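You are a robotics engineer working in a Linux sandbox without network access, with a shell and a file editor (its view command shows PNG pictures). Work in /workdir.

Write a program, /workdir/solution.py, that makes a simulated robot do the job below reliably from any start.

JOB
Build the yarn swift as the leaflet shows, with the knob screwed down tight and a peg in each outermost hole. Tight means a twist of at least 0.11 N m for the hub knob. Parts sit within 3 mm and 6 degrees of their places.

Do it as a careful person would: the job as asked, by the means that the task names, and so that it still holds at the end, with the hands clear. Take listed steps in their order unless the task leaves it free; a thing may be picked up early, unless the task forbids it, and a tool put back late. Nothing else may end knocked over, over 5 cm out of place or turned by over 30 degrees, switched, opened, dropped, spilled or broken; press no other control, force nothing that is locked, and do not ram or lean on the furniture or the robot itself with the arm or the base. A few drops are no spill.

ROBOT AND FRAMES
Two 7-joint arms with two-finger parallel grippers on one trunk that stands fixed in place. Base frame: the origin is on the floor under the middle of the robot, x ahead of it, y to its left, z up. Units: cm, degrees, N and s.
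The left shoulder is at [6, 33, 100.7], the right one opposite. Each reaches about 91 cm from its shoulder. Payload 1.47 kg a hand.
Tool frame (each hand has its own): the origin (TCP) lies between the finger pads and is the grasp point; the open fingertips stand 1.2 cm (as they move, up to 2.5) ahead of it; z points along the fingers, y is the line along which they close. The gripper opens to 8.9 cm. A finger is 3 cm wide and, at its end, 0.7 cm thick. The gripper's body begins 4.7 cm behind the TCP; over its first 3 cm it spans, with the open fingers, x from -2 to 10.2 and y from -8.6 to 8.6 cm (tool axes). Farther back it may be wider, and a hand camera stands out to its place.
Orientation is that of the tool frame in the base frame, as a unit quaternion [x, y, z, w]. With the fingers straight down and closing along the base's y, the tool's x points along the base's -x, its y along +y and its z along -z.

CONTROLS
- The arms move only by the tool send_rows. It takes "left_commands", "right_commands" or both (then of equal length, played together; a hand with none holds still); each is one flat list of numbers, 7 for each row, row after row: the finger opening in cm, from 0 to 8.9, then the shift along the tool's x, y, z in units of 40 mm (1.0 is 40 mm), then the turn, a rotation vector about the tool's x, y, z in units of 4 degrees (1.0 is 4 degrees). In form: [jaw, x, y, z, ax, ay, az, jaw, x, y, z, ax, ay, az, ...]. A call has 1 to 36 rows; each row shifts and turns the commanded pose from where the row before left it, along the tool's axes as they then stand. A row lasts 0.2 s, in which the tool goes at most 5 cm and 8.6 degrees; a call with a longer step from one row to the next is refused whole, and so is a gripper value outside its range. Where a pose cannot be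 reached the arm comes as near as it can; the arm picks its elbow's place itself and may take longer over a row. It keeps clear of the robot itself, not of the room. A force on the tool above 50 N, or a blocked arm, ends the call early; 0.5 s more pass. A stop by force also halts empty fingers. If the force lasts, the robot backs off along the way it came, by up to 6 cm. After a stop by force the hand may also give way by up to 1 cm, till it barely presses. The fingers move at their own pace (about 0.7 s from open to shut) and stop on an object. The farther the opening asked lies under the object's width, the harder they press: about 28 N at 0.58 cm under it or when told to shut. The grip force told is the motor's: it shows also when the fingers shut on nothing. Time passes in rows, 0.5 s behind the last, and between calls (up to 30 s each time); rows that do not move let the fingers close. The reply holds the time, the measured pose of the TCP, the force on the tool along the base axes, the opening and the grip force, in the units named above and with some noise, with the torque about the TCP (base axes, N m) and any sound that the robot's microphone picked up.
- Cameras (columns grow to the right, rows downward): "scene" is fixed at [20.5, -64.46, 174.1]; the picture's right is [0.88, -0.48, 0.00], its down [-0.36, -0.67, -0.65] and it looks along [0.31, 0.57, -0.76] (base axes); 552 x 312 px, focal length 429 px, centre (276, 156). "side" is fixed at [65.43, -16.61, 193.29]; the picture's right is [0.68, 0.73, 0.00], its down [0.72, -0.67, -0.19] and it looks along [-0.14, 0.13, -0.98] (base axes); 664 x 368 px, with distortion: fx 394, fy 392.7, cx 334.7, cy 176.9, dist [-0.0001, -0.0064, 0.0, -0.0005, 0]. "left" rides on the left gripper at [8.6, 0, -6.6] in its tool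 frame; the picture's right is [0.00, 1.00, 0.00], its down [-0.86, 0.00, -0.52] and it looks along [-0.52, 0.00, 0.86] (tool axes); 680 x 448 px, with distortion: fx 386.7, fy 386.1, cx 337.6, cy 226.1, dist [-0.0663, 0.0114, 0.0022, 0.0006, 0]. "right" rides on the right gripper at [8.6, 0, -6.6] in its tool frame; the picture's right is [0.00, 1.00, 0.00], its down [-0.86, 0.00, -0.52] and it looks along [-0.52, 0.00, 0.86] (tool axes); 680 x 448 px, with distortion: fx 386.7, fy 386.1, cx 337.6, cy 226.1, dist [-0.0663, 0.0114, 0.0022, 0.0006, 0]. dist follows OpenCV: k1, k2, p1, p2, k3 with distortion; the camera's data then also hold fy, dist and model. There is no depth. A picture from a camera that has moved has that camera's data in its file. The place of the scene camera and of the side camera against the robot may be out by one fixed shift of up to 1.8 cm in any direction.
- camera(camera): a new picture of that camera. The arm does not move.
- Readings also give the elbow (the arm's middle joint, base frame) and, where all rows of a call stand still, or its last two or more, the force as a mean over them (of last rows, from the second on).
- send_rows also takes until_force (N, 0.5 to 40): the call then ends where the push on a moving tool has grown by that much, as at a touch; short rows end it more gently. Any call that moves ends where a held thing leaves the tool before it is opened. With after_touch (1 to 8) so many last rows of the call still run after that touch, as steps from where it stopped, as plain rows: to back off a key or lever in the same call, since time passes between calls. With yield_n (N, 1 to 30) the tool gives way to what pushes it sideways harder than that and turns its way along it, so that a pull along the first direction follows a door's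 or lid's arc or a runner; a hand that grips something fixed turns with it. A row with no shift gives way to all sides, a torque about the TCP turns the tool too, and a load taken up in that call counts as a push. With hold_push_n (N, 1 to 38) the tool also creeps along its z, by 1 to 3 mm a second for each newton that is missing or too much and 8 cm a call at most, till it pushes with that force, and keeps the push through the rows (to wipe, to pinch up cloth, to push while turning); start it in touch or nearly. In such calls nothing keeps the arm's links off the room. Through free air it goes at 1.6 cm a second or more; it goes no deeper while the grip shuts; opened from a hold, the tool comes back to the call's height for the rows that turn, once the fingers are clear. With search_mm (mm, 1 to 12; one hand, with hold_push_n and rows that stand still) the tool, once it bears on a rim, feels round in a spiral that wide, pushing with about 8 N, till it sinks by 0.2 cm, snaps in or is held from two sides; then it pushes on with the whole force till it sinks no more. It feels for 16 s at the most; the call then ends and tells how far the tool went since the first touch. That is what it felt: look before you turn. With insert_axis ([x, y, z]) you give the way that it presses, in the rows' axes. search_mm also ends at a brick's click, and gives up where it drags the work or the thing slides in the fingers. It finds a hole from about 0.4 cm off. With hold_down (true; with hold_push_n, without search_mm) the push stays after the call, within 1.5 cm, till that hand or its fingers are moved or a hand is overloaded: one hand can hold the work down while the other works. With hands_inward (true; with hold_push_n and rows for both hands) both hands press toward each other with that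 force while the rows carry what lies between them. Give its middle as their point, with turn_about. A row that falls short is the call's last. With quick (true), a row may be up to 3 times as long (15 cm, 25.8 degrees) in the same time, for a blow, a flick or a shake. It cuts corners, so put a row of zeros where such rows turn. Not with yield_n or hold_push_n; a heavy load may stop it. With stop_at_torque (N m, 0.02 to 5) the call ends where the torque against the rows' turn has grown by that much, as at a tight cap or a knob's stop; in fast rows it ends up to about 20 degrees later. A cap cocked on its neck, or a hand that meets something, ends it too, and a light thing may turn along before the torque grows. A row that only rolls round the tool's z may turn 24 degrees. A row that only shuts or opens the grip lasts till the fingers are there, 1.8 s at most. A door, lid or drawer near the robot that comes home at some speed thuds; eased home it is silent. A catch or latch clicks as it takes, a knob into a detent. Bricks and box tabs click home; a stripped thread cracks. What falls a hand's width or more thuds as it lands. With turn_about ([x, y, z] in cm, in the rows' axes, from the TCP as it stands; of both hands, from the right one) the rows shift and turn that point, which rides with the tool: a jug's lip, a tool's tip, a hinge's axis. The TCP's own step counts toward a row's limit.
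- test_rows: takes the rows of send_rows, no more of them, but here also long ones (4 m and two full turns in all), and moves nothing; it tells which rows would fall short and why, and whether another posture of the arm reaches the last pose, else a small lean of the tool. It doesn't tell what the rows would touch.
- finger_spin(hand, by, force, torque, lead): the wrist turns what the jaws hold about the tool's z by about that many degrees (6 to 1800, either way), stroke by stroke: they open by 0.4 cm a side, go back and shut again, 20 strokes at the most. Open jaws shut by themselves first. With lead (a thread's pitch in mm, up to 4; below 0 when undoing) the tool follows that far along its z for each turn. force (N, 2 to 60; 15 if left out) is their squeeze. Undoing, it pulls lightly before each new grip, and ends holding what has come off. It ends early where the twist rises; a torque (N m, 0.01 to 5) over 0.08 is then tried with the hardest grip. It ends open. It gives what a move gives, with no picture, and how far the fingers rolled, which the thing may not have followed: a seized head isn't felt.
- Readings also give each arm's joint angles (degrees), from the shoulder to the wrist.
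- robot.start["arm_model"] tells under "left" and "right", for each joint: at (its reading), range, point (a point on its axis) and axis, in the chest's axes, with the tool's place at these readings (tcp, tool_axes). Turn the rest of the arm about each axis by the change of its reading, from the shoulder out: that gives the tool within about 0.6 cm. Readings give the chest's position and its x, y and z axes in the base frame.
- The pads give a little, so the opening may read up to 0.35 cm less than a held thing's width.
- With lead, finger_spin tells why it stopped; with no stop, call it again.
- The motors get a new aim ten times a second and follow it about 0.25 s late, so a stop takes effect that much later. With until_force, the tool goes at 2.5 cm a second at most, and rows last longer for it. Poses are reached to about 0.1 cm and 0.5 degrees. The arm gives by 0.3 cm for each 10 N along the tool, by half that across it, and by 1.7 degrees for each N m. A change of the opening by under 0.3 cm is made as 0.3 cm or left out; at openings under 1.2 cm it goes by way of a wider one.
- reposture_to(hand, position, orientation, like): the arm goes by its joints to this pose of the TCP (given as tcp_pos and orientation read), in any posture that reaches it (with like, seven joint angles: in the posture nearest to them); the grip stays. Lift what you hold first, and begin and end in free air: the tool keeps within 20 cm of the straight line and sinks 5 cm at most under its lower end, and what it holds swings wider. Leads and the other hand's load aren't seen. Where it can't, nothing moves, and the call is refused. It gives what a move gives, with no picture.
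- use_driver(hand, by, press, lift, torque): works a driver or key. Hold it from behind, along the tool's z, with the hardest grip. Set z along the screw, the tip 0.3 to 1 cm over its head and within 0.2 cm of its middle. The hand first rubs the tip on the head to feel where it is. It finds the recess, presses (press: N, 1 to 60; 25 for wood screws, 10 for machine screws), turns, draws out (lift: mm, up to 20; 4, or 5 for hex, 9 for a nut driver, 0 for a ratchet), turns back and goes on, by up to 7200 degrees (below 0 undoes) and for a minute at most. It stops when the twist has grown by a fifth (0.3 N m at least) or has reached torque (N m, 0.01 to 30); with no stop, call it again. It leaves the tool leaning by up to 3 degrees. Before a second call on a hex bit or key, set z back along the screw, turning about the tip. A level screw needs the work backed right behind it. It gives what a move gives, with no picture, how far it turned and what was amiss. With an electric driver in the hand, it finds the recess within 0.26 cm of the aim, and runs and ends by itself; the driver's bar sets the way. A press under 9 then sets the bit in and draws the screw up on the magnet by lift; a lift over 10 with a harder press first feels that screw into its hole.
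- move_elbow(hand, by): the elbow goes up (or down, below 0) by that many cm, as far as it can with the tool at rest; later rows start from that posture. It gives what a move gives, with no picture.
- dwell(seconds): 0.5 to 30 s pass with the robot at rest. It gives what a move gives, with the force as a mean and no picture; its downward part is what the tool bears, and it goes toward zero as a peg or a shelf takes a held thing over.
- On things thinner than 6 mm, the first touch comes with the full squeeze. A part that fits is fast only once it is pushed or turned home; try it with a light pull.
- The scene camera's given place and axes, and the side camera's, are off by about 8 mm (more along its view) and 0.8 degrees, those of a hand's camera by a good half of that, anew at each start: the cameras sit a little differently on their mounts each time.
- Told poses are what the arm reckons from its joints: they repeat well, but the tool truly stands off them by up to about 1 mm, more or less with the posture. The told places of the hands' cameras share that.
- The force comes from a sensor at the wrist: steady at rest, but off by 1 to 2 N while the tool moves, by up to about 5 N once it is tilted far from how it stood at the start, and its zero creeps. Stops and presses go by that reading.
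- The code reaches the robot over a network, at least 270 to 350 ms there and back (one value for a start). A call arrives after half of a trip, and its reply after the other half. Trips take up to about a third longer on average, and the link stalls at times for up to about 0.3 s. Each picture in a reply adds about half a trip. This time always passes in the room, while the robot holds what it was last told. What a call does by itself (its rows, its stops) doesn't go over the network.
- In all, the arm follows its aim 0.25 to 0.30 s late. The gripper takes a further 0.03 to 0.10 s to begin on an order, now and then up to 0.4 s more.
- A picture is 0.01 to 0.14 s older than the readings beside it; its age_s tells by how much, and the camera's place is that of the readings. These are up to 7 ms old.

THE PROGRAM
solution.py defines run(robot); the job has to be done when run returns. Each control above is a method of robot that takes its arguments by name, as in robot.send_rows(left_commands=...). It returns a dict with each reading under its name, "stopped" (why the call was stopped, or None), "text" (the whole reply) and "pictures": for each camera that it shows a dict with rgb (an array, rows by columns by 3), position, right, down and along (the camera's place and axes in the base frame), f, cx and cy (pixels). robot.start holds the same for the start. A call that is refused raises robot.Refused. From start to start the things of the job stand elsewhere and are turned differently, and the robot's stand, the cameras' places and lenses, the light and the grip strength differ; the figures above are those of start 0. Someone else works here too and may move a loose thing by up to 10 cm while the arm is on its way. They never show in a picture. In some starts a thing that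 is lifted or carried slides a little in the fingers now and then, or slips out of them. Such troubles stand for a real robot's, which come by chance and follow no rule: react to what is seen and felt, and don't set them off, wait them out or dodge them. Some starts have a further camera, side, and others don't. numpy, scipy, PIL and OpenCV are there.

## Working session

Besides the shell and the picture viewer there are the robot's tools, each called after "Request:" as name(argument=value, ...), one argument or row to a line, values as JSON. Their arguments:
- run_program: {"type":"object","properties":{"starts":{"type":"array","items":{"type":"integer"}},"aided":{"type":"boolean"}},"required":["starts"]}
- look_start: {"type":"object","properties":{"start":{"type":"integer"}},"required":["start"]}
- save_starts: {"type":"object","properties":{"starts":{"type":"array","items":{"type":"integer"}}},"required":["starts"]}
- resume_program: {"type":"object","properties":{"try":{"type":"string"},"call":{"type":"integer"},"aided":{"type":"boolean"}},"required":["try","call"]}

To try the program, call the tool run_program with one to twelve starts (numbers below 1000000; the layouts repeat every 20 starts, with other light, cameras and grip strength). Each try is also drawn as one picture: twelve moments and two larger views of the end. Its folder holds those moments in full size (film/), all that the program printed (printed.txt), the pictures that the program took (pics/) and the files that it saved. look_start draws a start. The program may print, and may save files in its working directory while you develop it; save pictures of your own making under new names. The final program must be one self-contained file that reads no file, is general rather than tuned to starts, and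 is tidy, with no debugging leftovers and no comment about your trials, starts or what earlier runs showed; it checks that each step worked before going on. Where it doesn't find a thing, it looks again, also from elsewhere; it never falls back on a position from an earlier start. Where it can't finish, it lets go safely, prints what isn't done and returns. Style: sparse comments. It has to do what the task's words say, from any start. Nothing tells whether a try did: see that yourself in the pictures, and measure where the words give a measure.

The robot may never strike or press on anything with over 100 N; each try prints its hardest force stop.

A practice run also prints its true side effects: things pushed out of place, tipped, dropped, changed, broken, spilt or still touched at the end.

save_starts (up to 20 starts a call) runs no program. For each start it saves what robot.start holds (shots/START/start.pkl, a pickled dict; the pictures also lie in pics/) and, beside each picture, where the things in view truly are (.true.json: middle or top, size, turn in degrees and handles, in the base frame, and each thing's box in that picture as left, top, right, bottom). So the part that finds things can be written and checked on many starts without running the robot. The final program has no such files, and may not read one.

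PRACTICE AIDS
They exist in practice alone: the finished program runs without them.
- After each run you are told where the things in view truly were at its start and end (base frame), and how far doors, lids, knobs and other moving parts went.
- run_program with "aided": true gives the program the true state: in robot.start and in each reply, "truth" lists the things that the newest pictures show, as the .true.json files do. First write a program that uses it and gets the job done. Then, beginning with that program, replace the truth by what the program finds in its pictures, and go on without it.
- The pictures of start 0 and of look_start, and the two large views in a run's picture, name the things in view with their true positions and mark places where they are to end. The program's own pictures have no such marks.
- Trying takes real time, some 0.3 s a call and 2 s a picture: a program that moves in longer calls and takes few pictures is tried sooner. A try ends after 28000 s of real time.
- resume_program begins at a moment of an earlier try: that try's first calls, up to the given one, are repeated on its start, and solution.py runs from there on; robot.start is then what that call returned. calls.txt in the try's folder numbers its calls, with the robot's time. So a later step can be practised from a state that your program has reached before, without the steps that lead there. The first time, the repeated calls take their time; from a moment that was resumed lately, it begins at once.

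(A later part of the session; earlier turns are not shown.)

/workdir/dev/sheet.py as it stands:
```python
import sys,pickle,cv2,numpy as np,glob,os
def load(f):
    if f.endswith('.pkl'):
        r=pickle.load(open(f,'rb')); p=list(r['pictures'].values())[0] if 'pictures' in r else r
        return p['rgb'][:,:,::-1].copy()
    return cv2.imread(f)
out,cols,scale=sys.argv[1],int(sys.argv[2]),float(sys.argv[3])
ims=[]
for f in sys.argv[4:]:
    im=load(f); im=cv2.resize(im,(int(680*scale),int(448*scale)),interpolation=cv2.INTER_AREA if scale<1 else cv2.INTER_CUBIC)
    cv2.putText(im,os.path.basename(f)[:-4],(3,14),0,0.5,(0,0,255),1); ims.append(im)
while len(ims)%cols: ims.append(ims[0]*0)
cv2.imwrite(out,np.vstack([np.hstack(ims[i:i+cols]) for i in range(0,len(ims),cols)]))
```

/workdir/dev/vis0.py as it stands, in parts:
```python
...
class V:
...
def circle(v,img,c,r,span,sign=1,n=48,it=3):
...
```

```bash
cd /workdir; ls runs/010_start2 runs/005_start2 runs/006_start2 runs/007_start2 runs/008_start2 runs/009_start2 | grep -v -E "film|pics|calls|printed|solution" | tr '\n' ' '; rm -f v/a.jpg; python dev/sheet.py v/a.jpg 3 0.8 runs/010_start2/shot_*.pkl
```

```text
runs/005_start2: shot_01_overfoot.pkl shot_02_foot.pkl shot_03_foot.pkl shot_04_foot.pkl shot_05_spacer.pkl shot_06_spacer_over.pkl shot_07_spacer_over.pkl shot_08_spacer_low.pkl shot_09_spacer_done.pkl shot_10_washer.pkl shot_11_washer_over.pkl shot_12_washer_over.pkl shot_13_washer_low.pkl shot_14_washer_done.pkl  runs/006_start2: shot_01_right.pkl shot_02_A.pkl shot_03_A_over.pkl shot_04_A_over.pkl shot_05_A_low.pkl shot_06_A_done.pkl shot_07_B.pkl shot_08_B_over.pkl shot_09_B_over.pkl shot_10_B_low.pkl shot_11_B_done.pkl  runs/007_start2: shot_01_left.pkl shot_02_knob.pkl shot_03_knob_over.pkl shot_04_knob_over.pkl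 shot_05_knob_low.pkl shot_06_knob_spun.pkl shot_07_knob_spun.pkl shot_08_knob_spun.pkl shot_09_knob_done.pkl  runs/008_start2: shot_01_right.pkl shot_02_right.pkl shot_03_right.pkl shot_04_right.pkl shot_05_peg.pkl shot_06_peg_grip.pkl shot_07_peg_lift.pkl shot_08_peg_over.pkl shot_09_peg_over.pkl shot_10_peg_low.pkl shot_11_peg_done.pkl shot_12_peg.pkl shot_13_peg_grip.pkl shot_14_peg_lift.pkl shot_15_peg_over.pkl shot_16_peg_over.pkl shot_17_peg_low.pkl shot_18_peg_done.pkl  runs/009_start2: shot_01_right.pkl shot_02_right.pkl shot_03_right.pkl shot_04_right.pkl shot_05_right.pkl shot_06_right.pkl shot_07_right.pkl shot_08_right.pkl shot_09_right.pkl shot_10_right.pkl shot_11_right.pkl shot_12_right.pkl shot_13_right.pkl shot_14_right.pkl shot_15_right.pkl shot_16_right.pkl shot_17_right.pkl shot_18_right.pkl shot_19_right.pkl shot_20_right.pkl shot_21_right.pkl shot_22_right.pkl shot_23_right.pkl shot_24_right.pkl shot_25_right.pkl shot_26_right.pkl shot_27_right.pkl shot_28_right.pkl shot_29_right.pkl shot_30_right.pkl shot_31_right.pkl shot_32_right.pkl shot_33_right.pkl shot_34_right.pkl shot_35_right.pkl shot_36_right.pkl shot_37_right.pkl shot_38_right.pkl shot_39_right.pkl shot_40_right.pkl shot_41_right.pkl shot_42_right.pkl  runs/010_start2: shot_01_peg.pkl shot_02_peg_side.pkl shot_03_peg_own.pkl shot_04_peg_below.pkl shot_05_right.pkl shot_06_knob.pkl shot_07_knob_side.pkl shot_08_knob_own.pkl shot_09_knob_below.pkl shot_10_right.pkl shot_11_foot_side.pkl shot_12_foot_side.pkl 
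```

View /workdir/v/a.jpg

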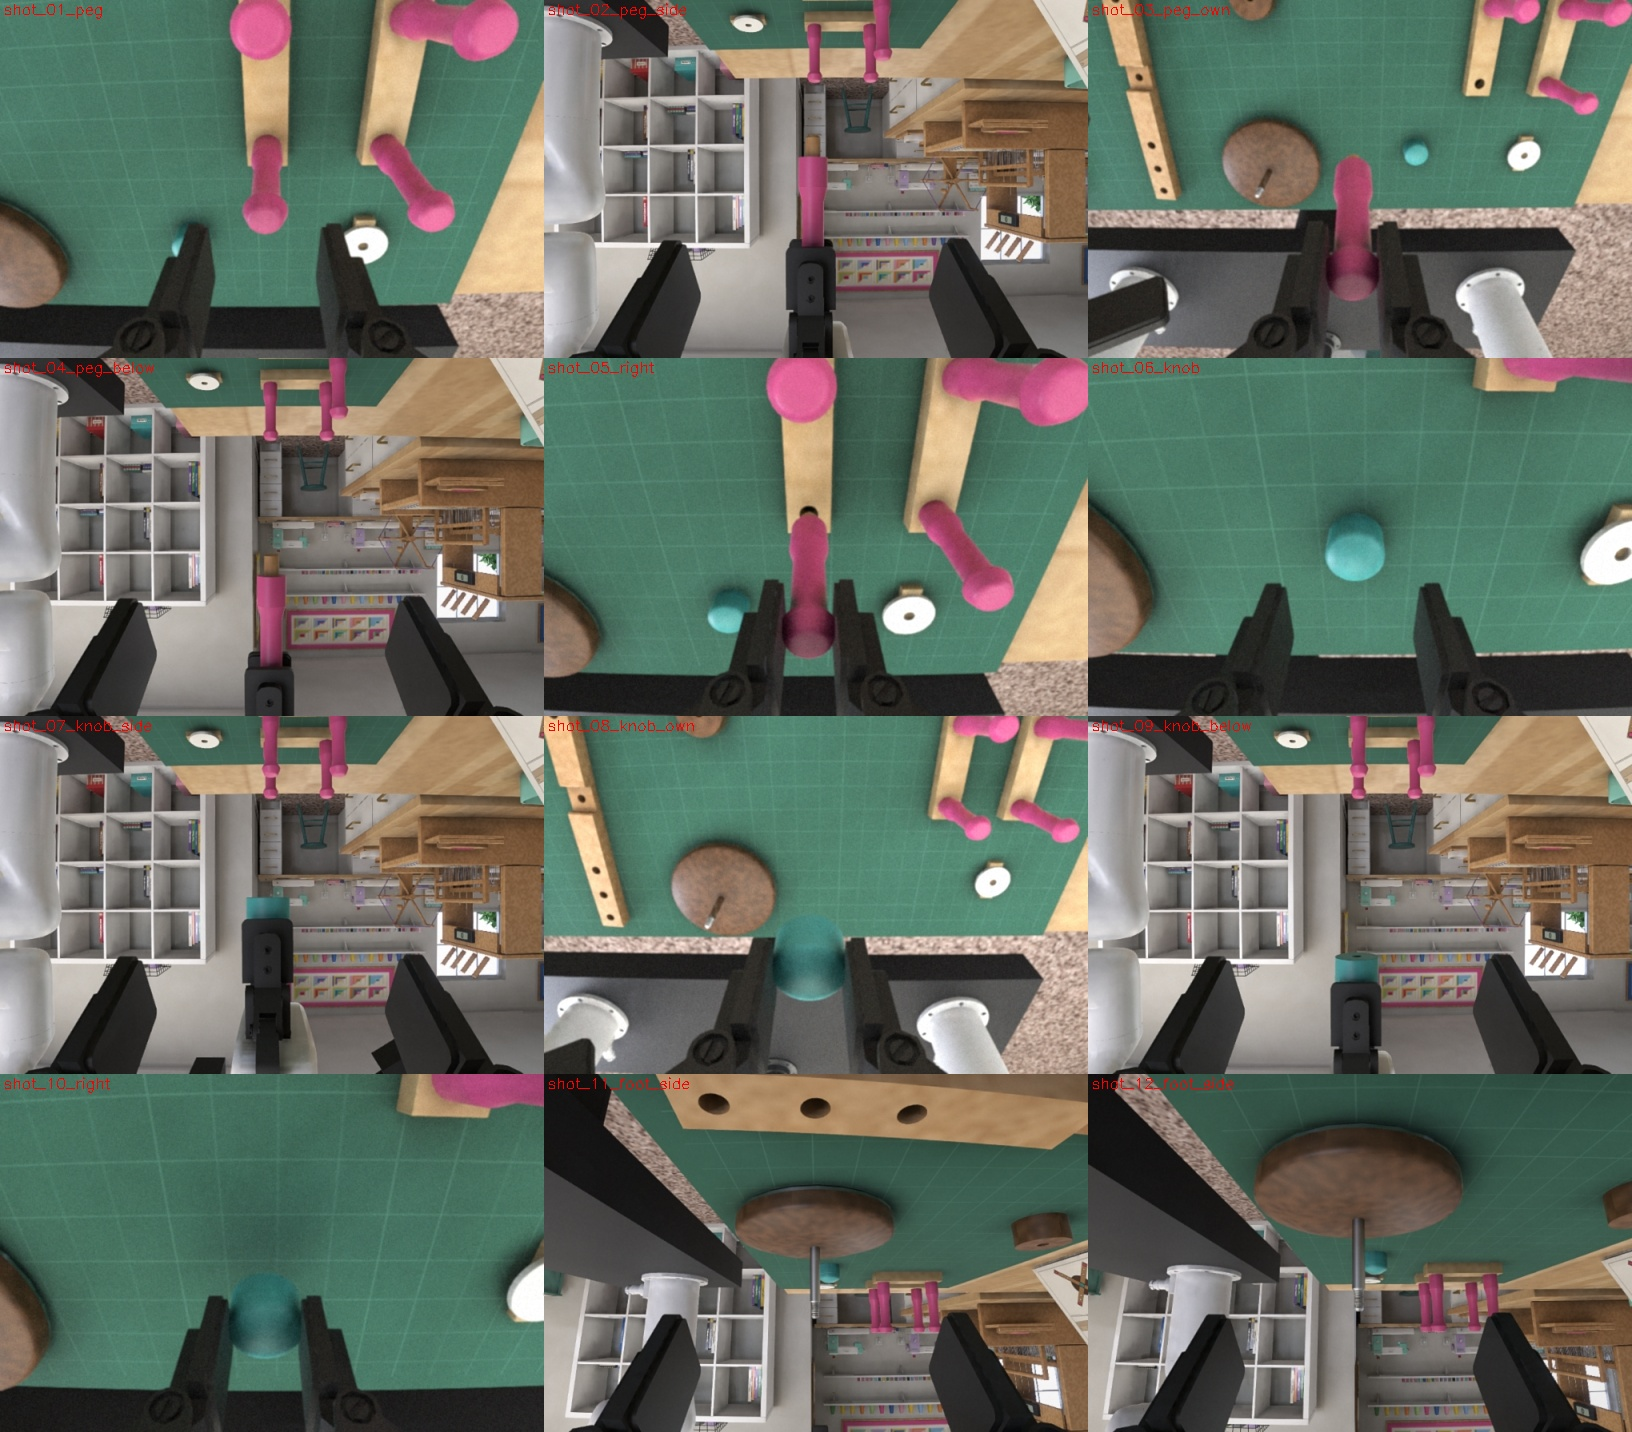

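```bash
cd /workdir; rm -f v/a.jpg; python - <<'E'
import sys; sys.path.insert(0,'dev')
from vis0 import *
def crop(f,x0,y0,w,h,s):
    v=V(f); im=v.rgb[y0:y0+h,x0:x0+w,::-1].astype(np.float32); im=255*(im/255)**0.75
    return cv2.resize(im.astype(np.uint8),None,fx=s,fy=s,interpolation=cv2.INTER_CUBIC)
a=crop('runs/010_start2/shot_11_foot_side.pkl',230,120,220,200,3)
b=crop('runs/010_start2/shot_12_foot_side.pkl',190,50,300,300,2)
c=crop('runs/010_start2/shot_05_right.pkl',290,170,100,200,3)
cv2.imwrite('v/a.jpg',np.hstack([a,b,c]))
E
rm -f v/b.jpg; python dev/sheet.py v/b.jpg 3 0.75 runs/005_start2/shot_{07,08,12,13}*.pkl runs/006_start2/shot_{04,09,10}*.pkl runs/007_start2/shot_{04,05}*.pkl runs/008_start2/shot_{09,10,16}*.pkl
```

```text
(no output)
```

View /workdir/v/a.jpg

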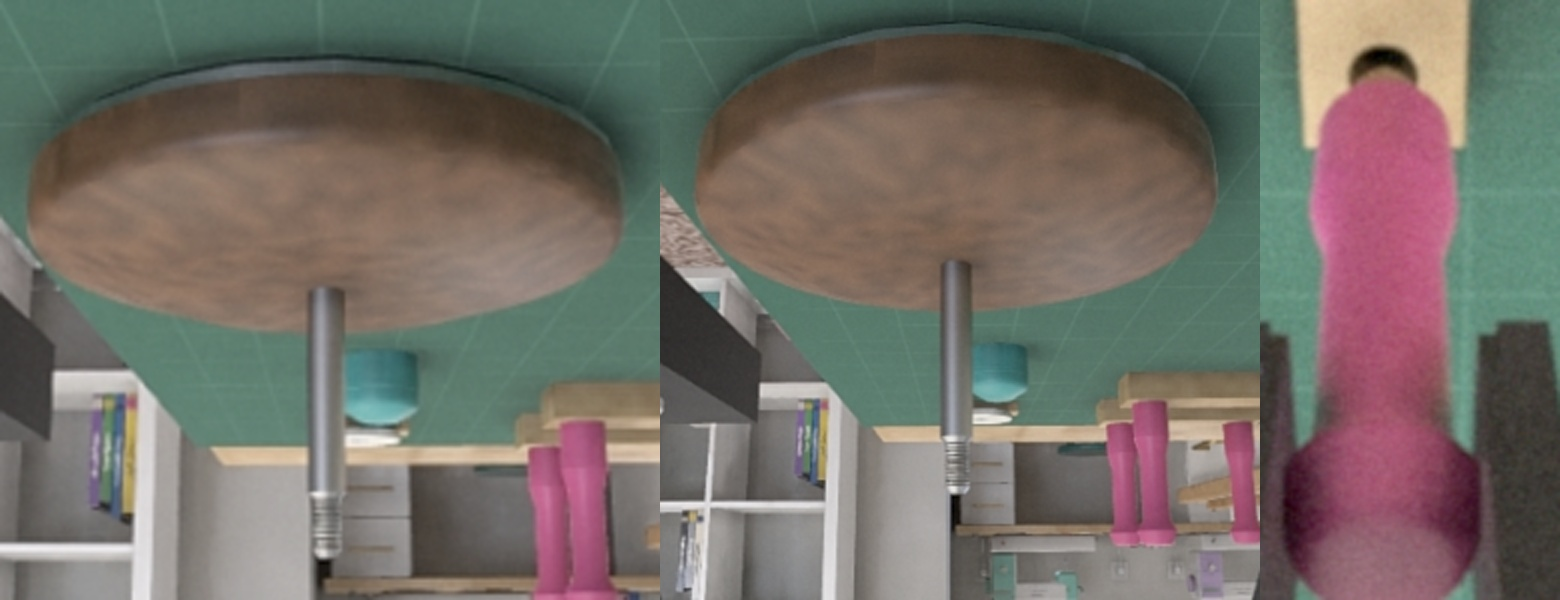

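View /workdir/v/b.jpg

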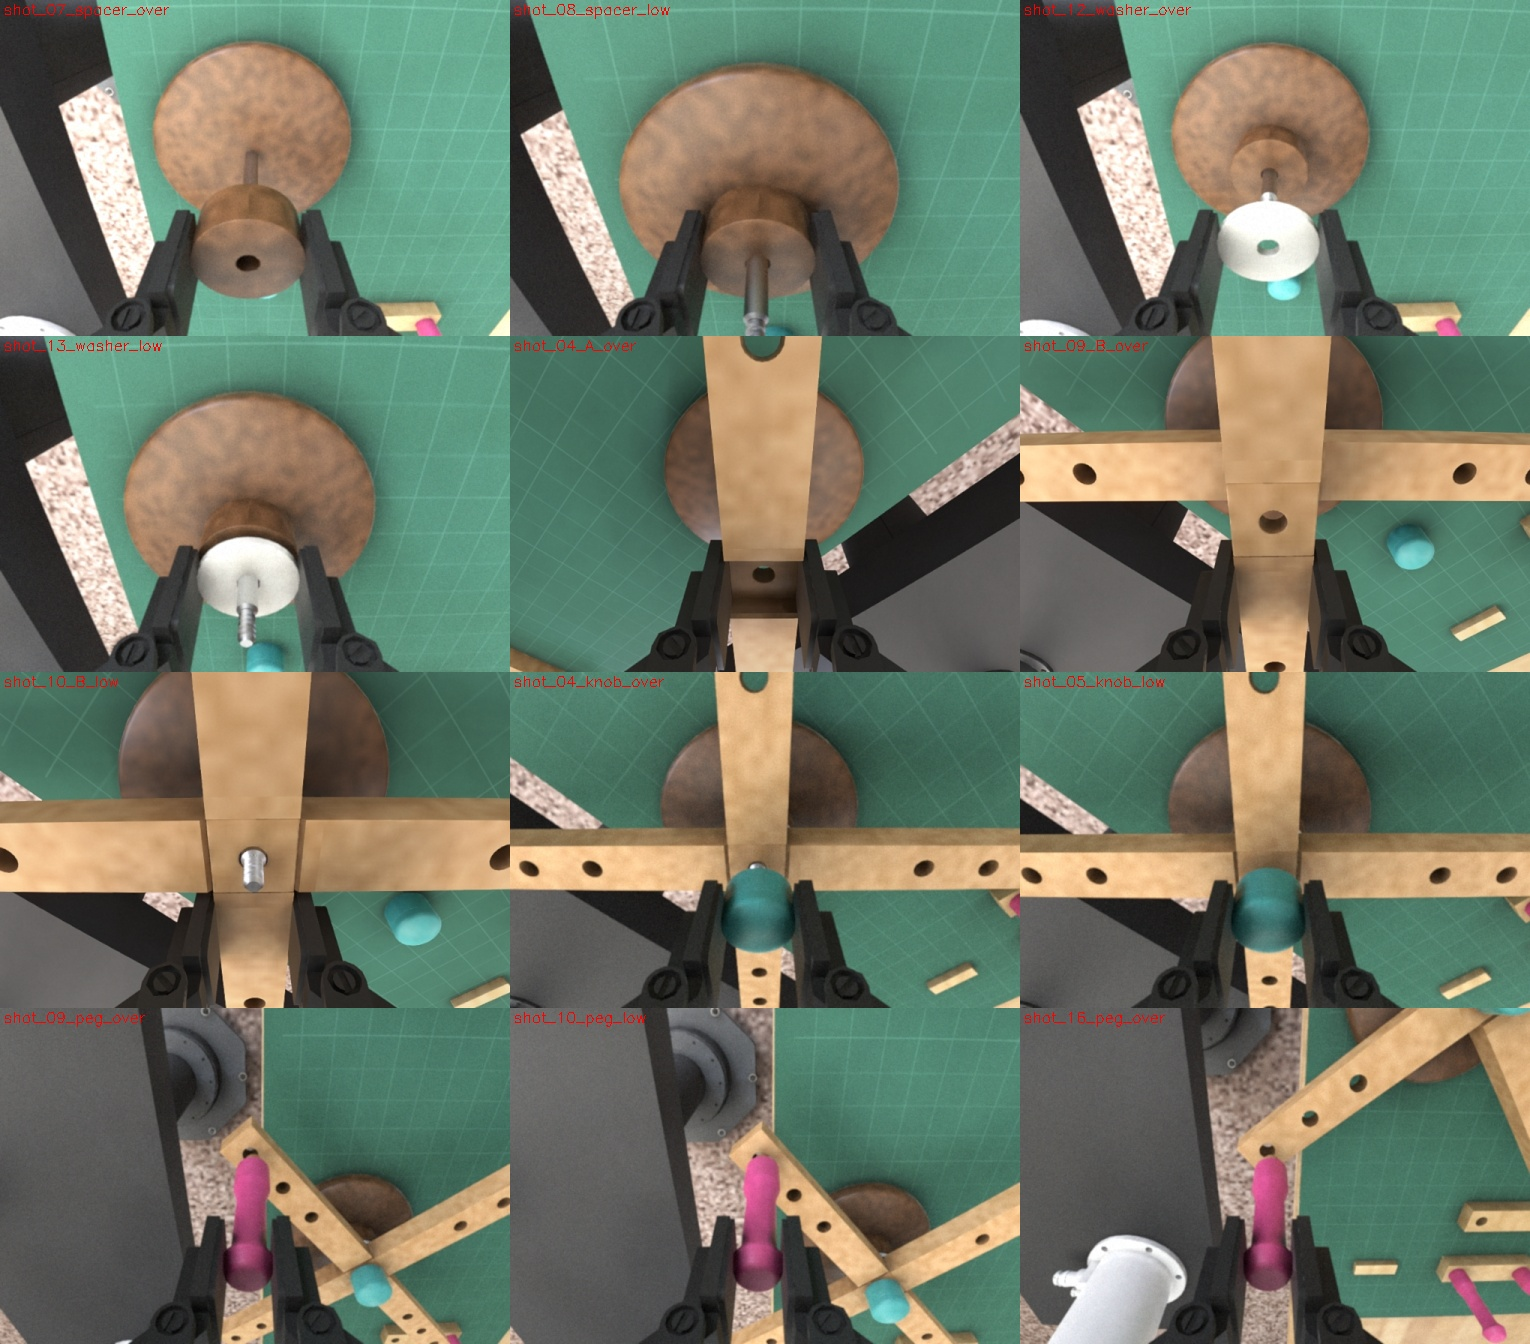

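```bash
cd /workdir; ls runs/011_start3/pics | tr '\n' ' '; ls runs/004_start2 | tr '\n' ' '; cat > dev/v1.py <<'E'
import cv2
import numpy as np
from scipy.spatial.transform import Rotation

inv, norm = np.linalg.inv, np.linalg.norm


def pose(at=(0, 0, 0), turn=(0, 0, 0)):
    T = np.eye(4)
    T[:3, :3] = turn if np.ndim(turn) == 2 else Rotation.from_rotvec(turn, degrees=True).as_matrix()
    T[:3, 3] = at
    return T


def apply(T, points):
    return np.asarray(points, float) @ T[:3, :3].T + T[:3, 3]


CAMERA = pose((8.6, 0, -6.6), np.array([[0, -0.85568, -0.5175], [1, 0, 0], [0, -0.5175, 0.85568]]))


class View:
    def __init__(self, picture, mount):
        axes = Rotation.from_matrix(np.array([picture[k] for k in ('right', 'down', 'along')]).T)
        self.told = pose(picture['position'], axes.as_matrix())
        self.tool = self.told @ inv(CAMERA)
        self.cam = self.told @ mount
        self.f = picture['f']
        self.lens = np.array([[self.f, 0, picture['cx']], [0, picture.get('fy', self.f), picture['cy']], [0, 0, 1]])
        self.dist = np.array(picture.get('dist', [0] * 5), float)
        rgb = picture['rgb'].astype(np.float32) + 1
        r, g, b = cv2.split(cv2.GaussianBlur(rgb, (0, 0), 1))
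        green = (g > 1.3 * r) & (g > 0.85 * b) & (g > 40)
        mat = np.median(rgb[green], axis=0)
        self.img = rgb / mat
        r, g, b = np.log(r / mat[0]), np.log(g / mat[1]), np.log(b / mat[2])
        red, blue = r - g, b - g
        self.red,self.blue,self.g=red,blue,g
        self.masks = {
            'mat': (abs(red) < 0.22) & (abs(blue) < 0.1),
            'brown': (red > 0.42) & (blue < 0.06) & (g < 0.2),
            'wood': (red > 0.45) & (blue < -0.04),
            'white': (red > 0.25) & (red < 0.68) & (blue > -0.02) & (g > 0.35),
            'pink': (red > 0.75) & (blue > 0.27),
            'teal': (red < 0.15) & (blue - 0.25 * red > 0.09),
            'dark': (red > 0.3) & (red < 0.8) & (blue > -0.02) & (g < -0.55)}

    def project(self, points):
        local = apply(inv(self.cam), points)
        return cv2.projectPoints(local.reshape(-1, 3), np.zeros(3), np.zeros(3), self.lens, self.dist)[0].reshape(*local.shape[:-1], 2)

    def rays(self, pixels):
        flat = cv2.undistortPoints(np.asarray(pixels, float).reshape(-1, 1, 2), self.lens, self.dist)[:, 0]
        return np.c_[flat, np.ones(len(flat))]


def sample(img, pixels):
    p = np.asarray(pixels, np.float32)
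    return cv2.remap(img, p[..., 0], p[..., 1], cv2.INTER_LINEAR, borderMode=cv2.BORDER_REPLICATE)


def border(view, mask, beside=None, reach=3.0):
    m = cv2.morphologyEx(mask.astype(np.uint8), cv2.MORPH_OPEN, np.ones((2, 2), np.uint8))
    p = np.argwhere(m > cv2.erode(m, cv2.getStructuringElement(cv2.MORPH_CROSS, (3, 3))))[:, ::-1].astype(float)
    p = p[((p > 4) & (p < np.array(m.shape[::-1]) - 5)).all(axis=1)][:30000]
    soft = cv2.GaussianBlur(m.astype(np.float32), (0, 0), 2)
    n = -np.stack([sample(g, p[None])[0] for g in np.gradient(soft)[::-1]], -1)
    n /= norm(n, axis=1, keepdims=True) + 1e-9
    steps = np.linspace(-reach - 1, reach + 1, 17)
    for _ in range(3):
        line = sample(view.img, p[:, None] + n[:, None] * steps[:, None])
        inner, outer = line[:, :3].mean(1), line[:, -3:].mean(1)
        d = inner - outer
        share = np.einsum('ijk,ik->ij', line[:, 3:-3] - outer[:, None], d) / ((d * d).sum(1)[:, None] + 1e-6)
        shift = (share.clip(-0.2, 1.2).mean(1) - 0.5) * 11 * (steps[1] - steps[0])
        p = p + n * shift[:, None]
    at = lambda k, s: sample(k.astype(np.uint8), (p + n * s)[None])[0] > 0
    good = at(m, -reach) & ~at(m, reach) & (abs(shift) < 0.3) & (norm(d, axis=1) > 0.15)
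    if beside is not None:
        good &= at(beside, reach)
    return p[good]


def gap(levels, half, eye, rays):
    """signed distance (px-angle) of rays from a solid, all in the solid's frame"""
    h, r = levels
    t = (h - eye[2]) / rays[:, 2:]
    x, y = eye[0] + t * rays[:, :1], eye[1] + t * rays[:, 1:2]
    d = (np.hypot(np.maximum(abs(x) - half, 0), y) - r) / abs(t)
    return d.min(axis=1)


def levels(profile):
    h, r = np.array(profile, float).T
    H = np.union1d(h, np.arange(h[0], h[-1], 0.12))
    return H, np.interp(H, h, r)


def solve(residual, sigma, scales=(8, 4, 2, 1, 0.7, 0.7, 0.7), weight=1.0):
    sigma = np.array(sigma, float)
    x = np.zeros(len(sigma))
    for scale in scales:
      for _ in range(2):
        e = residual(x)
        J = np.stack([(residual(x + 1e-3 * k) - e) / 1e-3 for k in np.eye(len(x))], 1)
        w = weight / (1 + (e / scale) ** 2) ** 2
        H = J.T * w @ J + np.diag(sigma ** -2)
        x -= np.linalg.solve(H, J.T * w @ e + x / sigma ** 2)
    return x, residual(x), H
E
cat > /tmp/t1.py <<'E'
import sys,pickle,glob; sys.path.insert(0,'dev')
from v1 import *
np.set_printoptions(precision=3,suppress=True,linewidth=150)
def load(f,m=np.eye(4)):
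    d=pickle.load(open(f,'rb')); return View(list(d['pictures'].values())[0],m),d
COL={'mat':(0,90,0),'wood':(0,200,255),'brown':(20,70,140),'white':(255,255,255),'pink':(255,0,255),'teal':(255,255,0),'dark':(60,60,60)}
def paint(v):
    o=np.zeros(v.img.shape,np.uint8); o[:]=(128,0,0)
    for k,c in COL.items(): o[v.masks[k]]=c
    return o
if __name__=='__main__':
    ims=[cv2.resize(paint(load(f)[0]),None,fx=.75,fy=.75,interpolation=cv2.INTER_AREA) for f in sys.argv[1:]]
    while len(ims)%3: ims.append(ims[0]*0)
    cv2.imwrite('v/a.png',np.vstack([np.hstack(ims[i:i+3]) for i in range(0,len(ims),3)]))
E
rm -f v/a.png; python /tmp/t1.py runs/005_start2/shot_{07,12}*.pkl runs/006_start2/shot_{04,09}*.pkl runs/007_start2/shot_04*.pkl runs/008_start2/shot_16*.pkl runs/011_start{0,3,7}/shot_05*.pkl runs/011_start{0,5,9}/shot_14*.pkl
```

```text
000_left.json 000_left.png 000_right.json 000_right.png 000_scene.json 000_scene.png 000_side.json 000_side.png 003_left.json 003_left.png 006_right.json 006_right.png 008_left.json 008_left.png 010_right.json 010_right.png 013_right.json 013_right.png 016_left.json 016_left.png 019_left.json 019_left.png 022_left.json 022_left.png 024_left.json 024_left.png 027_left.json 027_left.png 029_left.json 029_left.png 035_right.json 035_right.png 040_right.json 040_right.png 045_right.json 045_right.png 049_right.json 049_right.png 054_right.json 054_right.png calls.txt film film.png pics printed.txt shot_01_L.pkl shot_02_L.pkl shot_03_L.pkl shot_04_L.pkl shot_05_L.pkl shot_06_L.pkl shot_07_L.pkl shot_08_L.pkl shot_09_L.pkl shot_10_L.pkl shot_11_L.pkl shot_12_L.pkl shot_13_L.pkl shot_14_L.pkl shot_15_L.pkl shot_16_Ljaw.pkl shot_17_Ljaw.pkl shot_18_Ljaw.pkl shot_19_Ljaw.pkl shot_20_Ljaw.pkl shot_21_Ljaw.pkl shot_22_Ljaw.pkl shot_23_R.pkl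 shot_24_R.pkl shot_25_R.pkl shot_26_R.pkl shot_27_R.pkl shot_28_R.pkl shot_29_R.pkl shot_30_R.pkl shot_31_R.pkl shot_32_R.pkl shot_33_R.pkl shot_34_R.pkl shot_35_R.pkl shot_36_R.pkl shot_37_R.pkl shot_38_Rjaw.pkl shot_39_Rjaw.pkl shot_40_Rjaw.pkl shot_41_Rjaw.pkl shot_42_Rjaw.pkl shot_43_Rjaw.pkl shot_44_Rjaw.pkl solution.py 
```

View /workdir/v/a.png

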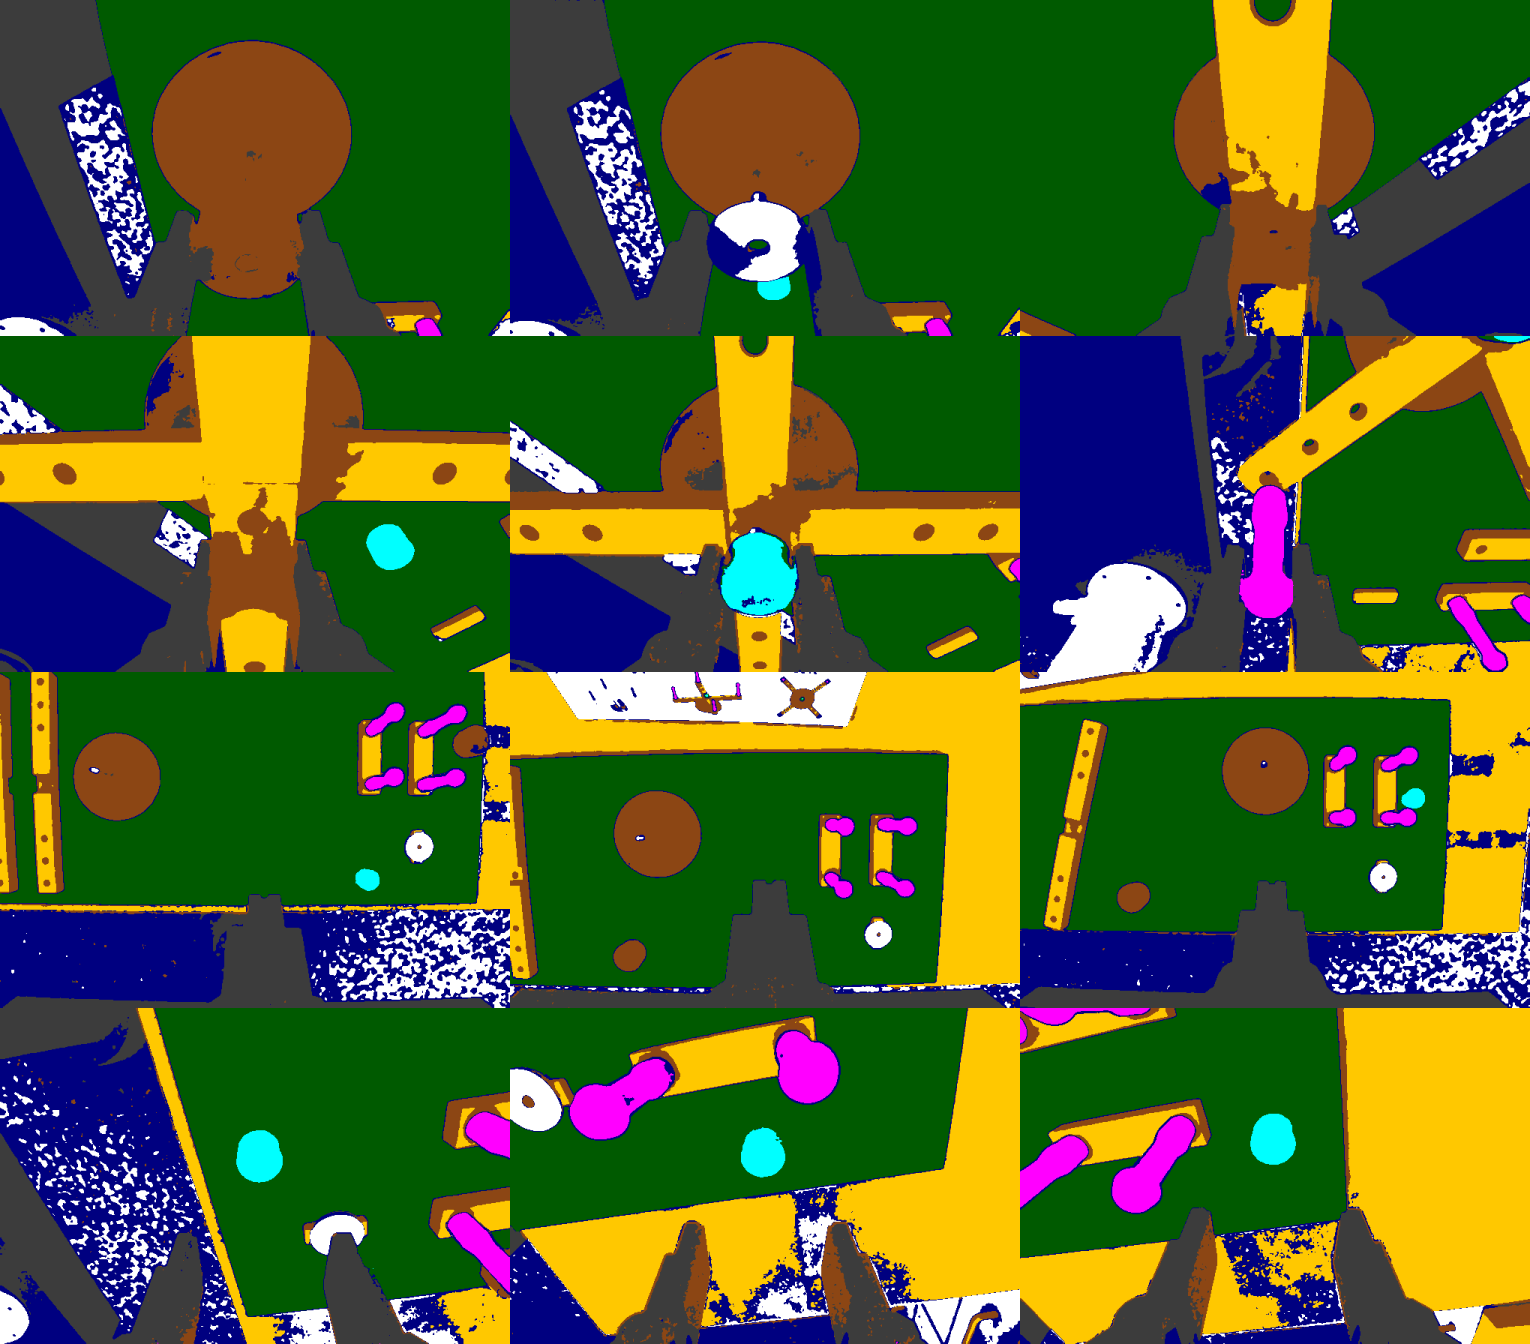

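```bash
cd /workdir; cat > /tmp/t2.py <<'E'
import sys; sys.path.insert(0,'/tmp')
from t1 import *
def mount(x): return inv(CAMERA)@pose(CAMERA[:3,3]+x[:3],Rotation.from_rotvec(x[3:],degrees=True).as_matrix()@CAMERA[:3,:3])
M={'left':mount(np.array([0,.037,-.189, -.16,-.151,.289])),'right':mount(np.array([.192,.249,0, .077,0,.156]))}
obs=[]
for f in sorted(glob.glob('runs/00[45678]_start2/shot_*.pkl')+glob.glob('runs/010_start2/shot_*.pkl')):
    d=pickle.load(open(f,'rb')); h=list(d['pictures'])[0]
    t=[t for t in d.get('truth') or [] if 'foot' in t['name']]
    if not t or h not in M or abs(t[0]['foot_top_z'][0]-75.3)>.1: continue
    try: v=View(d['pictures'][h],M[h])
    except Exception as e: continue
    c=np.r_[t[0]['centre'][:2],75.3]
    p=border(v,~v.masks['mat'])
    if len(p)<50: continue
    rays=v.rays(p)@v.cam[:3,:3].T; eye=v.cam[:3,3]-c
    g=gap(levels([(0,6.5),(2.6,6.5)]),0,eye,rays)*np.linalg.norm(eye)
    k=(abs(g)<0.45)&(rays[:,2]<-.05)
    if k.sum()<250: continue
    obs.append((f,v,c,rays[k][::3]))
print(len(obs))
def prof(q): return levels([(q[0],6.5+q[4]),(2.6-q[1],6.5+q[4]),(2.6-q[1]*.3,6.5+q[4]-q[2]*.3),(2.6,6.5+q[4]-q[2])])
from scipy.optimize import least_squares
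def res(x,split=False):
    L=prof(x[:5]); out=[]
    for i,(f,v,c,r) in enumerate(obs): out.append(gap(L,0,v.cam[:3,3]-c-np.r_[x[5+2*i:7+2*i],0],r)*v.f+x[3])
    return out if split else np.concatenate(out)
r=least_squares(res,np.r_[0.3,0.3,0.3,0,0,np.zeros(2*len(obs))],loss='cauchy',f_scale=0.5,diff_step=None,max_nfev=12)
print(r.x[:5],np.median(abs(r.fun)))
L=prof(r.x[:5])
for i,(f,v,c,rays) in enumerate(obs):
    x,e,H=solve(lambda x:gap(L,0,v.cam[:3,3]-c-x,rays)*v.f+r.x[3],[1,1,1])
    print(f[5:8],f[21:-4].ljust(18),len(rays),c[:2],x,'%.2f'%np.median(abs(e)),'range %.0f'%norm(v.cam[:3,3]-c))
E
time python /tmp/t2.py
```

```text
28
[-0.145  1.642  0.76   1.443  0.205] 0.47623537084765427
004 26_R               100 [34.2  3.3] [-0.276 -0.145 -0.007] 0.48 range 29
004 28_R               98 [34.2  3.3] [-0.309 -0.3   -0.104] 0.32 range 29
004 32_R               87 [34.2  3.3] [-0.448  0.139 -0.021] 0.33 range 29
004 34_R               91 [34.2  3.3] [-0.493  0.174 -0.009] 0.33 range 30
005 01_overfoot        146 [34.2  3.3] [-0.043 -0.089 -0.094] 0.52 range 20
005 04_foot            105 [35.  -1.7] [ 0.02  -0.173 -0.173] 0.27 range 24
005 06_spacer_over     135 [35.  -1.7] [ 0.039 -0.177 -0.006] 0.40 range 21
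005 07_spacer_over     141 [35.  -1.7] [ 0.017 -0.154 -0.007] 0.37 range 20
005 08_spacer_low      198 [35.  -1.7] [ 0.02  -0.152  0.133] 0.52 range 15
005 09_spacer_done     112 [35.  -1.7] [ 0.035 -0.184 -0.148] 0.28 range 24
005 11_washer_over     139 [35.  -1.7] [ 0.004 -0.147  0.018] 0.39 range 21
005 12_washer_over     143 [35.  -1.7] [ 0.035 -0.143 -0.032] 0.42 range 20
005 13_washer_low      169 [35.  -1.7] [ 0.023 -0.154  0.106] 0.37 range 16
005 14_washer_done     100 [35.  -1.7] [ 0.032 -0.181 -0.174] 0.27 range 25
006 01_right           102 [35.  -1.7] [ 0.032 -0.167 -0.195] 0.30 range 25
006 03_A_over          100 [35.  -1.7] [-0.116  0.066 -0.03 ] 0.41 range 20
006 04_A_over          100 [35.  -1.7] [-0.1    0.061 -0.066] 0.49 range 20
006 05_A_low           121 [35.  -1.7] [-0.108  0.064  0.128] 0.58 range 17
006 10_B_low           96 [35.  -1.7] [-0.056  0.226  0.352] 0.66 range 16
007 03_knob_over       119 [35.  -1.7] [-0.097 -0.115 -0.045] 0.54 range 21
007 04_knob_over       122 [35.  -1.7] [-0.094 -0.115 -0.163] 0.53 range 21
007 05_knob_low        110 [35.  -1.7] [-0.111 -0.074 -0.111] 0.40 range 20
007 06_knob_spun       120 [35.1 -1.8] [-0.166 -0.03   0.03 ] 0.72 range 20
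007 07_knob_spun       104 [35.1 -1.8] [0.059 0.322 0.139] 0.44 range 20
007 08_knob_spun       109 [35.1 -1.8] [-0.171  0.308 -0.048] 0.48 range 19
007 09_knob_done       84 [35.1 -1.8] [-0.146  0.278 -0.185] 0.37 range 27
008 02_right           87 [35.1 -1.8] [-0.254  0.141 -0.533] 0.33 range 23
008 03_right           102 [35.1 -1.8] [-0.215  0.168  0.255] 0.50 range 19
real	0m3.979s
user	0m4.908s
sys	0m0.288s
```

```bash
cd /workdir; cat >> /tmp/t2.py <<'E'
r=least_squares(lambda x:np.r_[res(x),x[3]*1000],np.r_[0.3,0.3,0.3,0,0,np.zeros(2*len(obs))],loss='cauchy',f_scale=0.5,max_nfev=15)
print(r.x[:5],np.median(abs(r.fun)))
ims=[]
for i in (1,7,8,12,16,19):
    f,v,c,rays=obs[i]; L=prof(r.x[:5])
    p=border(v,~v.masks['mat']); rays=v.rays(p)@v.cam[:3,:3].T
    e=gap(L,0,v.cam[:3,3]-c-np.r_[r.x[5+2*i:7+2*i],0],rays)*v.f
    im=np.ascontiguousarray((v.img*[60,105,90]*1.3).clip(0,255).astype(np.uint8)[:,:,::-1]); u=v.project(c+[0,0,1.3])
    for q,d in list(zip(p,e))[::3]:
        if abs(d)<4:
            n=(q-u)/norm(q-u); cv2.line(im,tuple(q.round().astype(int)),tuple((q+n*d*15).round().astype(int)),(0,0,255))
    ims.append(cv2.resize(im,None,fx=.8,fy=.8,interpolation=cv2.INTER_AREA))
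f,v,c,rays=obs[8]; p=border(v,~v.masks['mat'])
im=np.ascontiguousarray((v.img*[60,105,90]*1.3).clip(0,255).astype(np.uint8)[:,:,::-1])
for x0,y0 in ((300,65),(130,220),(495,230)):
    z=cv2.resize(im[y0:y0+44,x0:x0+68],None,fx=8,fy=8,interpolation=cv2.INTER_NEAREST)
    for q in p: cv2.circle(z,tuple(((q-[x0,y0]+.5)*8).astype(int)),1,(0,0,255),-1)
    ims.append(cv2.resize(z,ims[0].shape[1::-1]))
cv2.imwrite('v/a.jpg',np.vstack([np.hstack(ims[i:i+3]) for i in range(0,len(ims),3)]))
E
rm -f v/a.jpg; python /tmp/t2.py | tail -1
```

```text
[-0.253  1.639  0.957  0.     0.152] 0.4664755201170568
```

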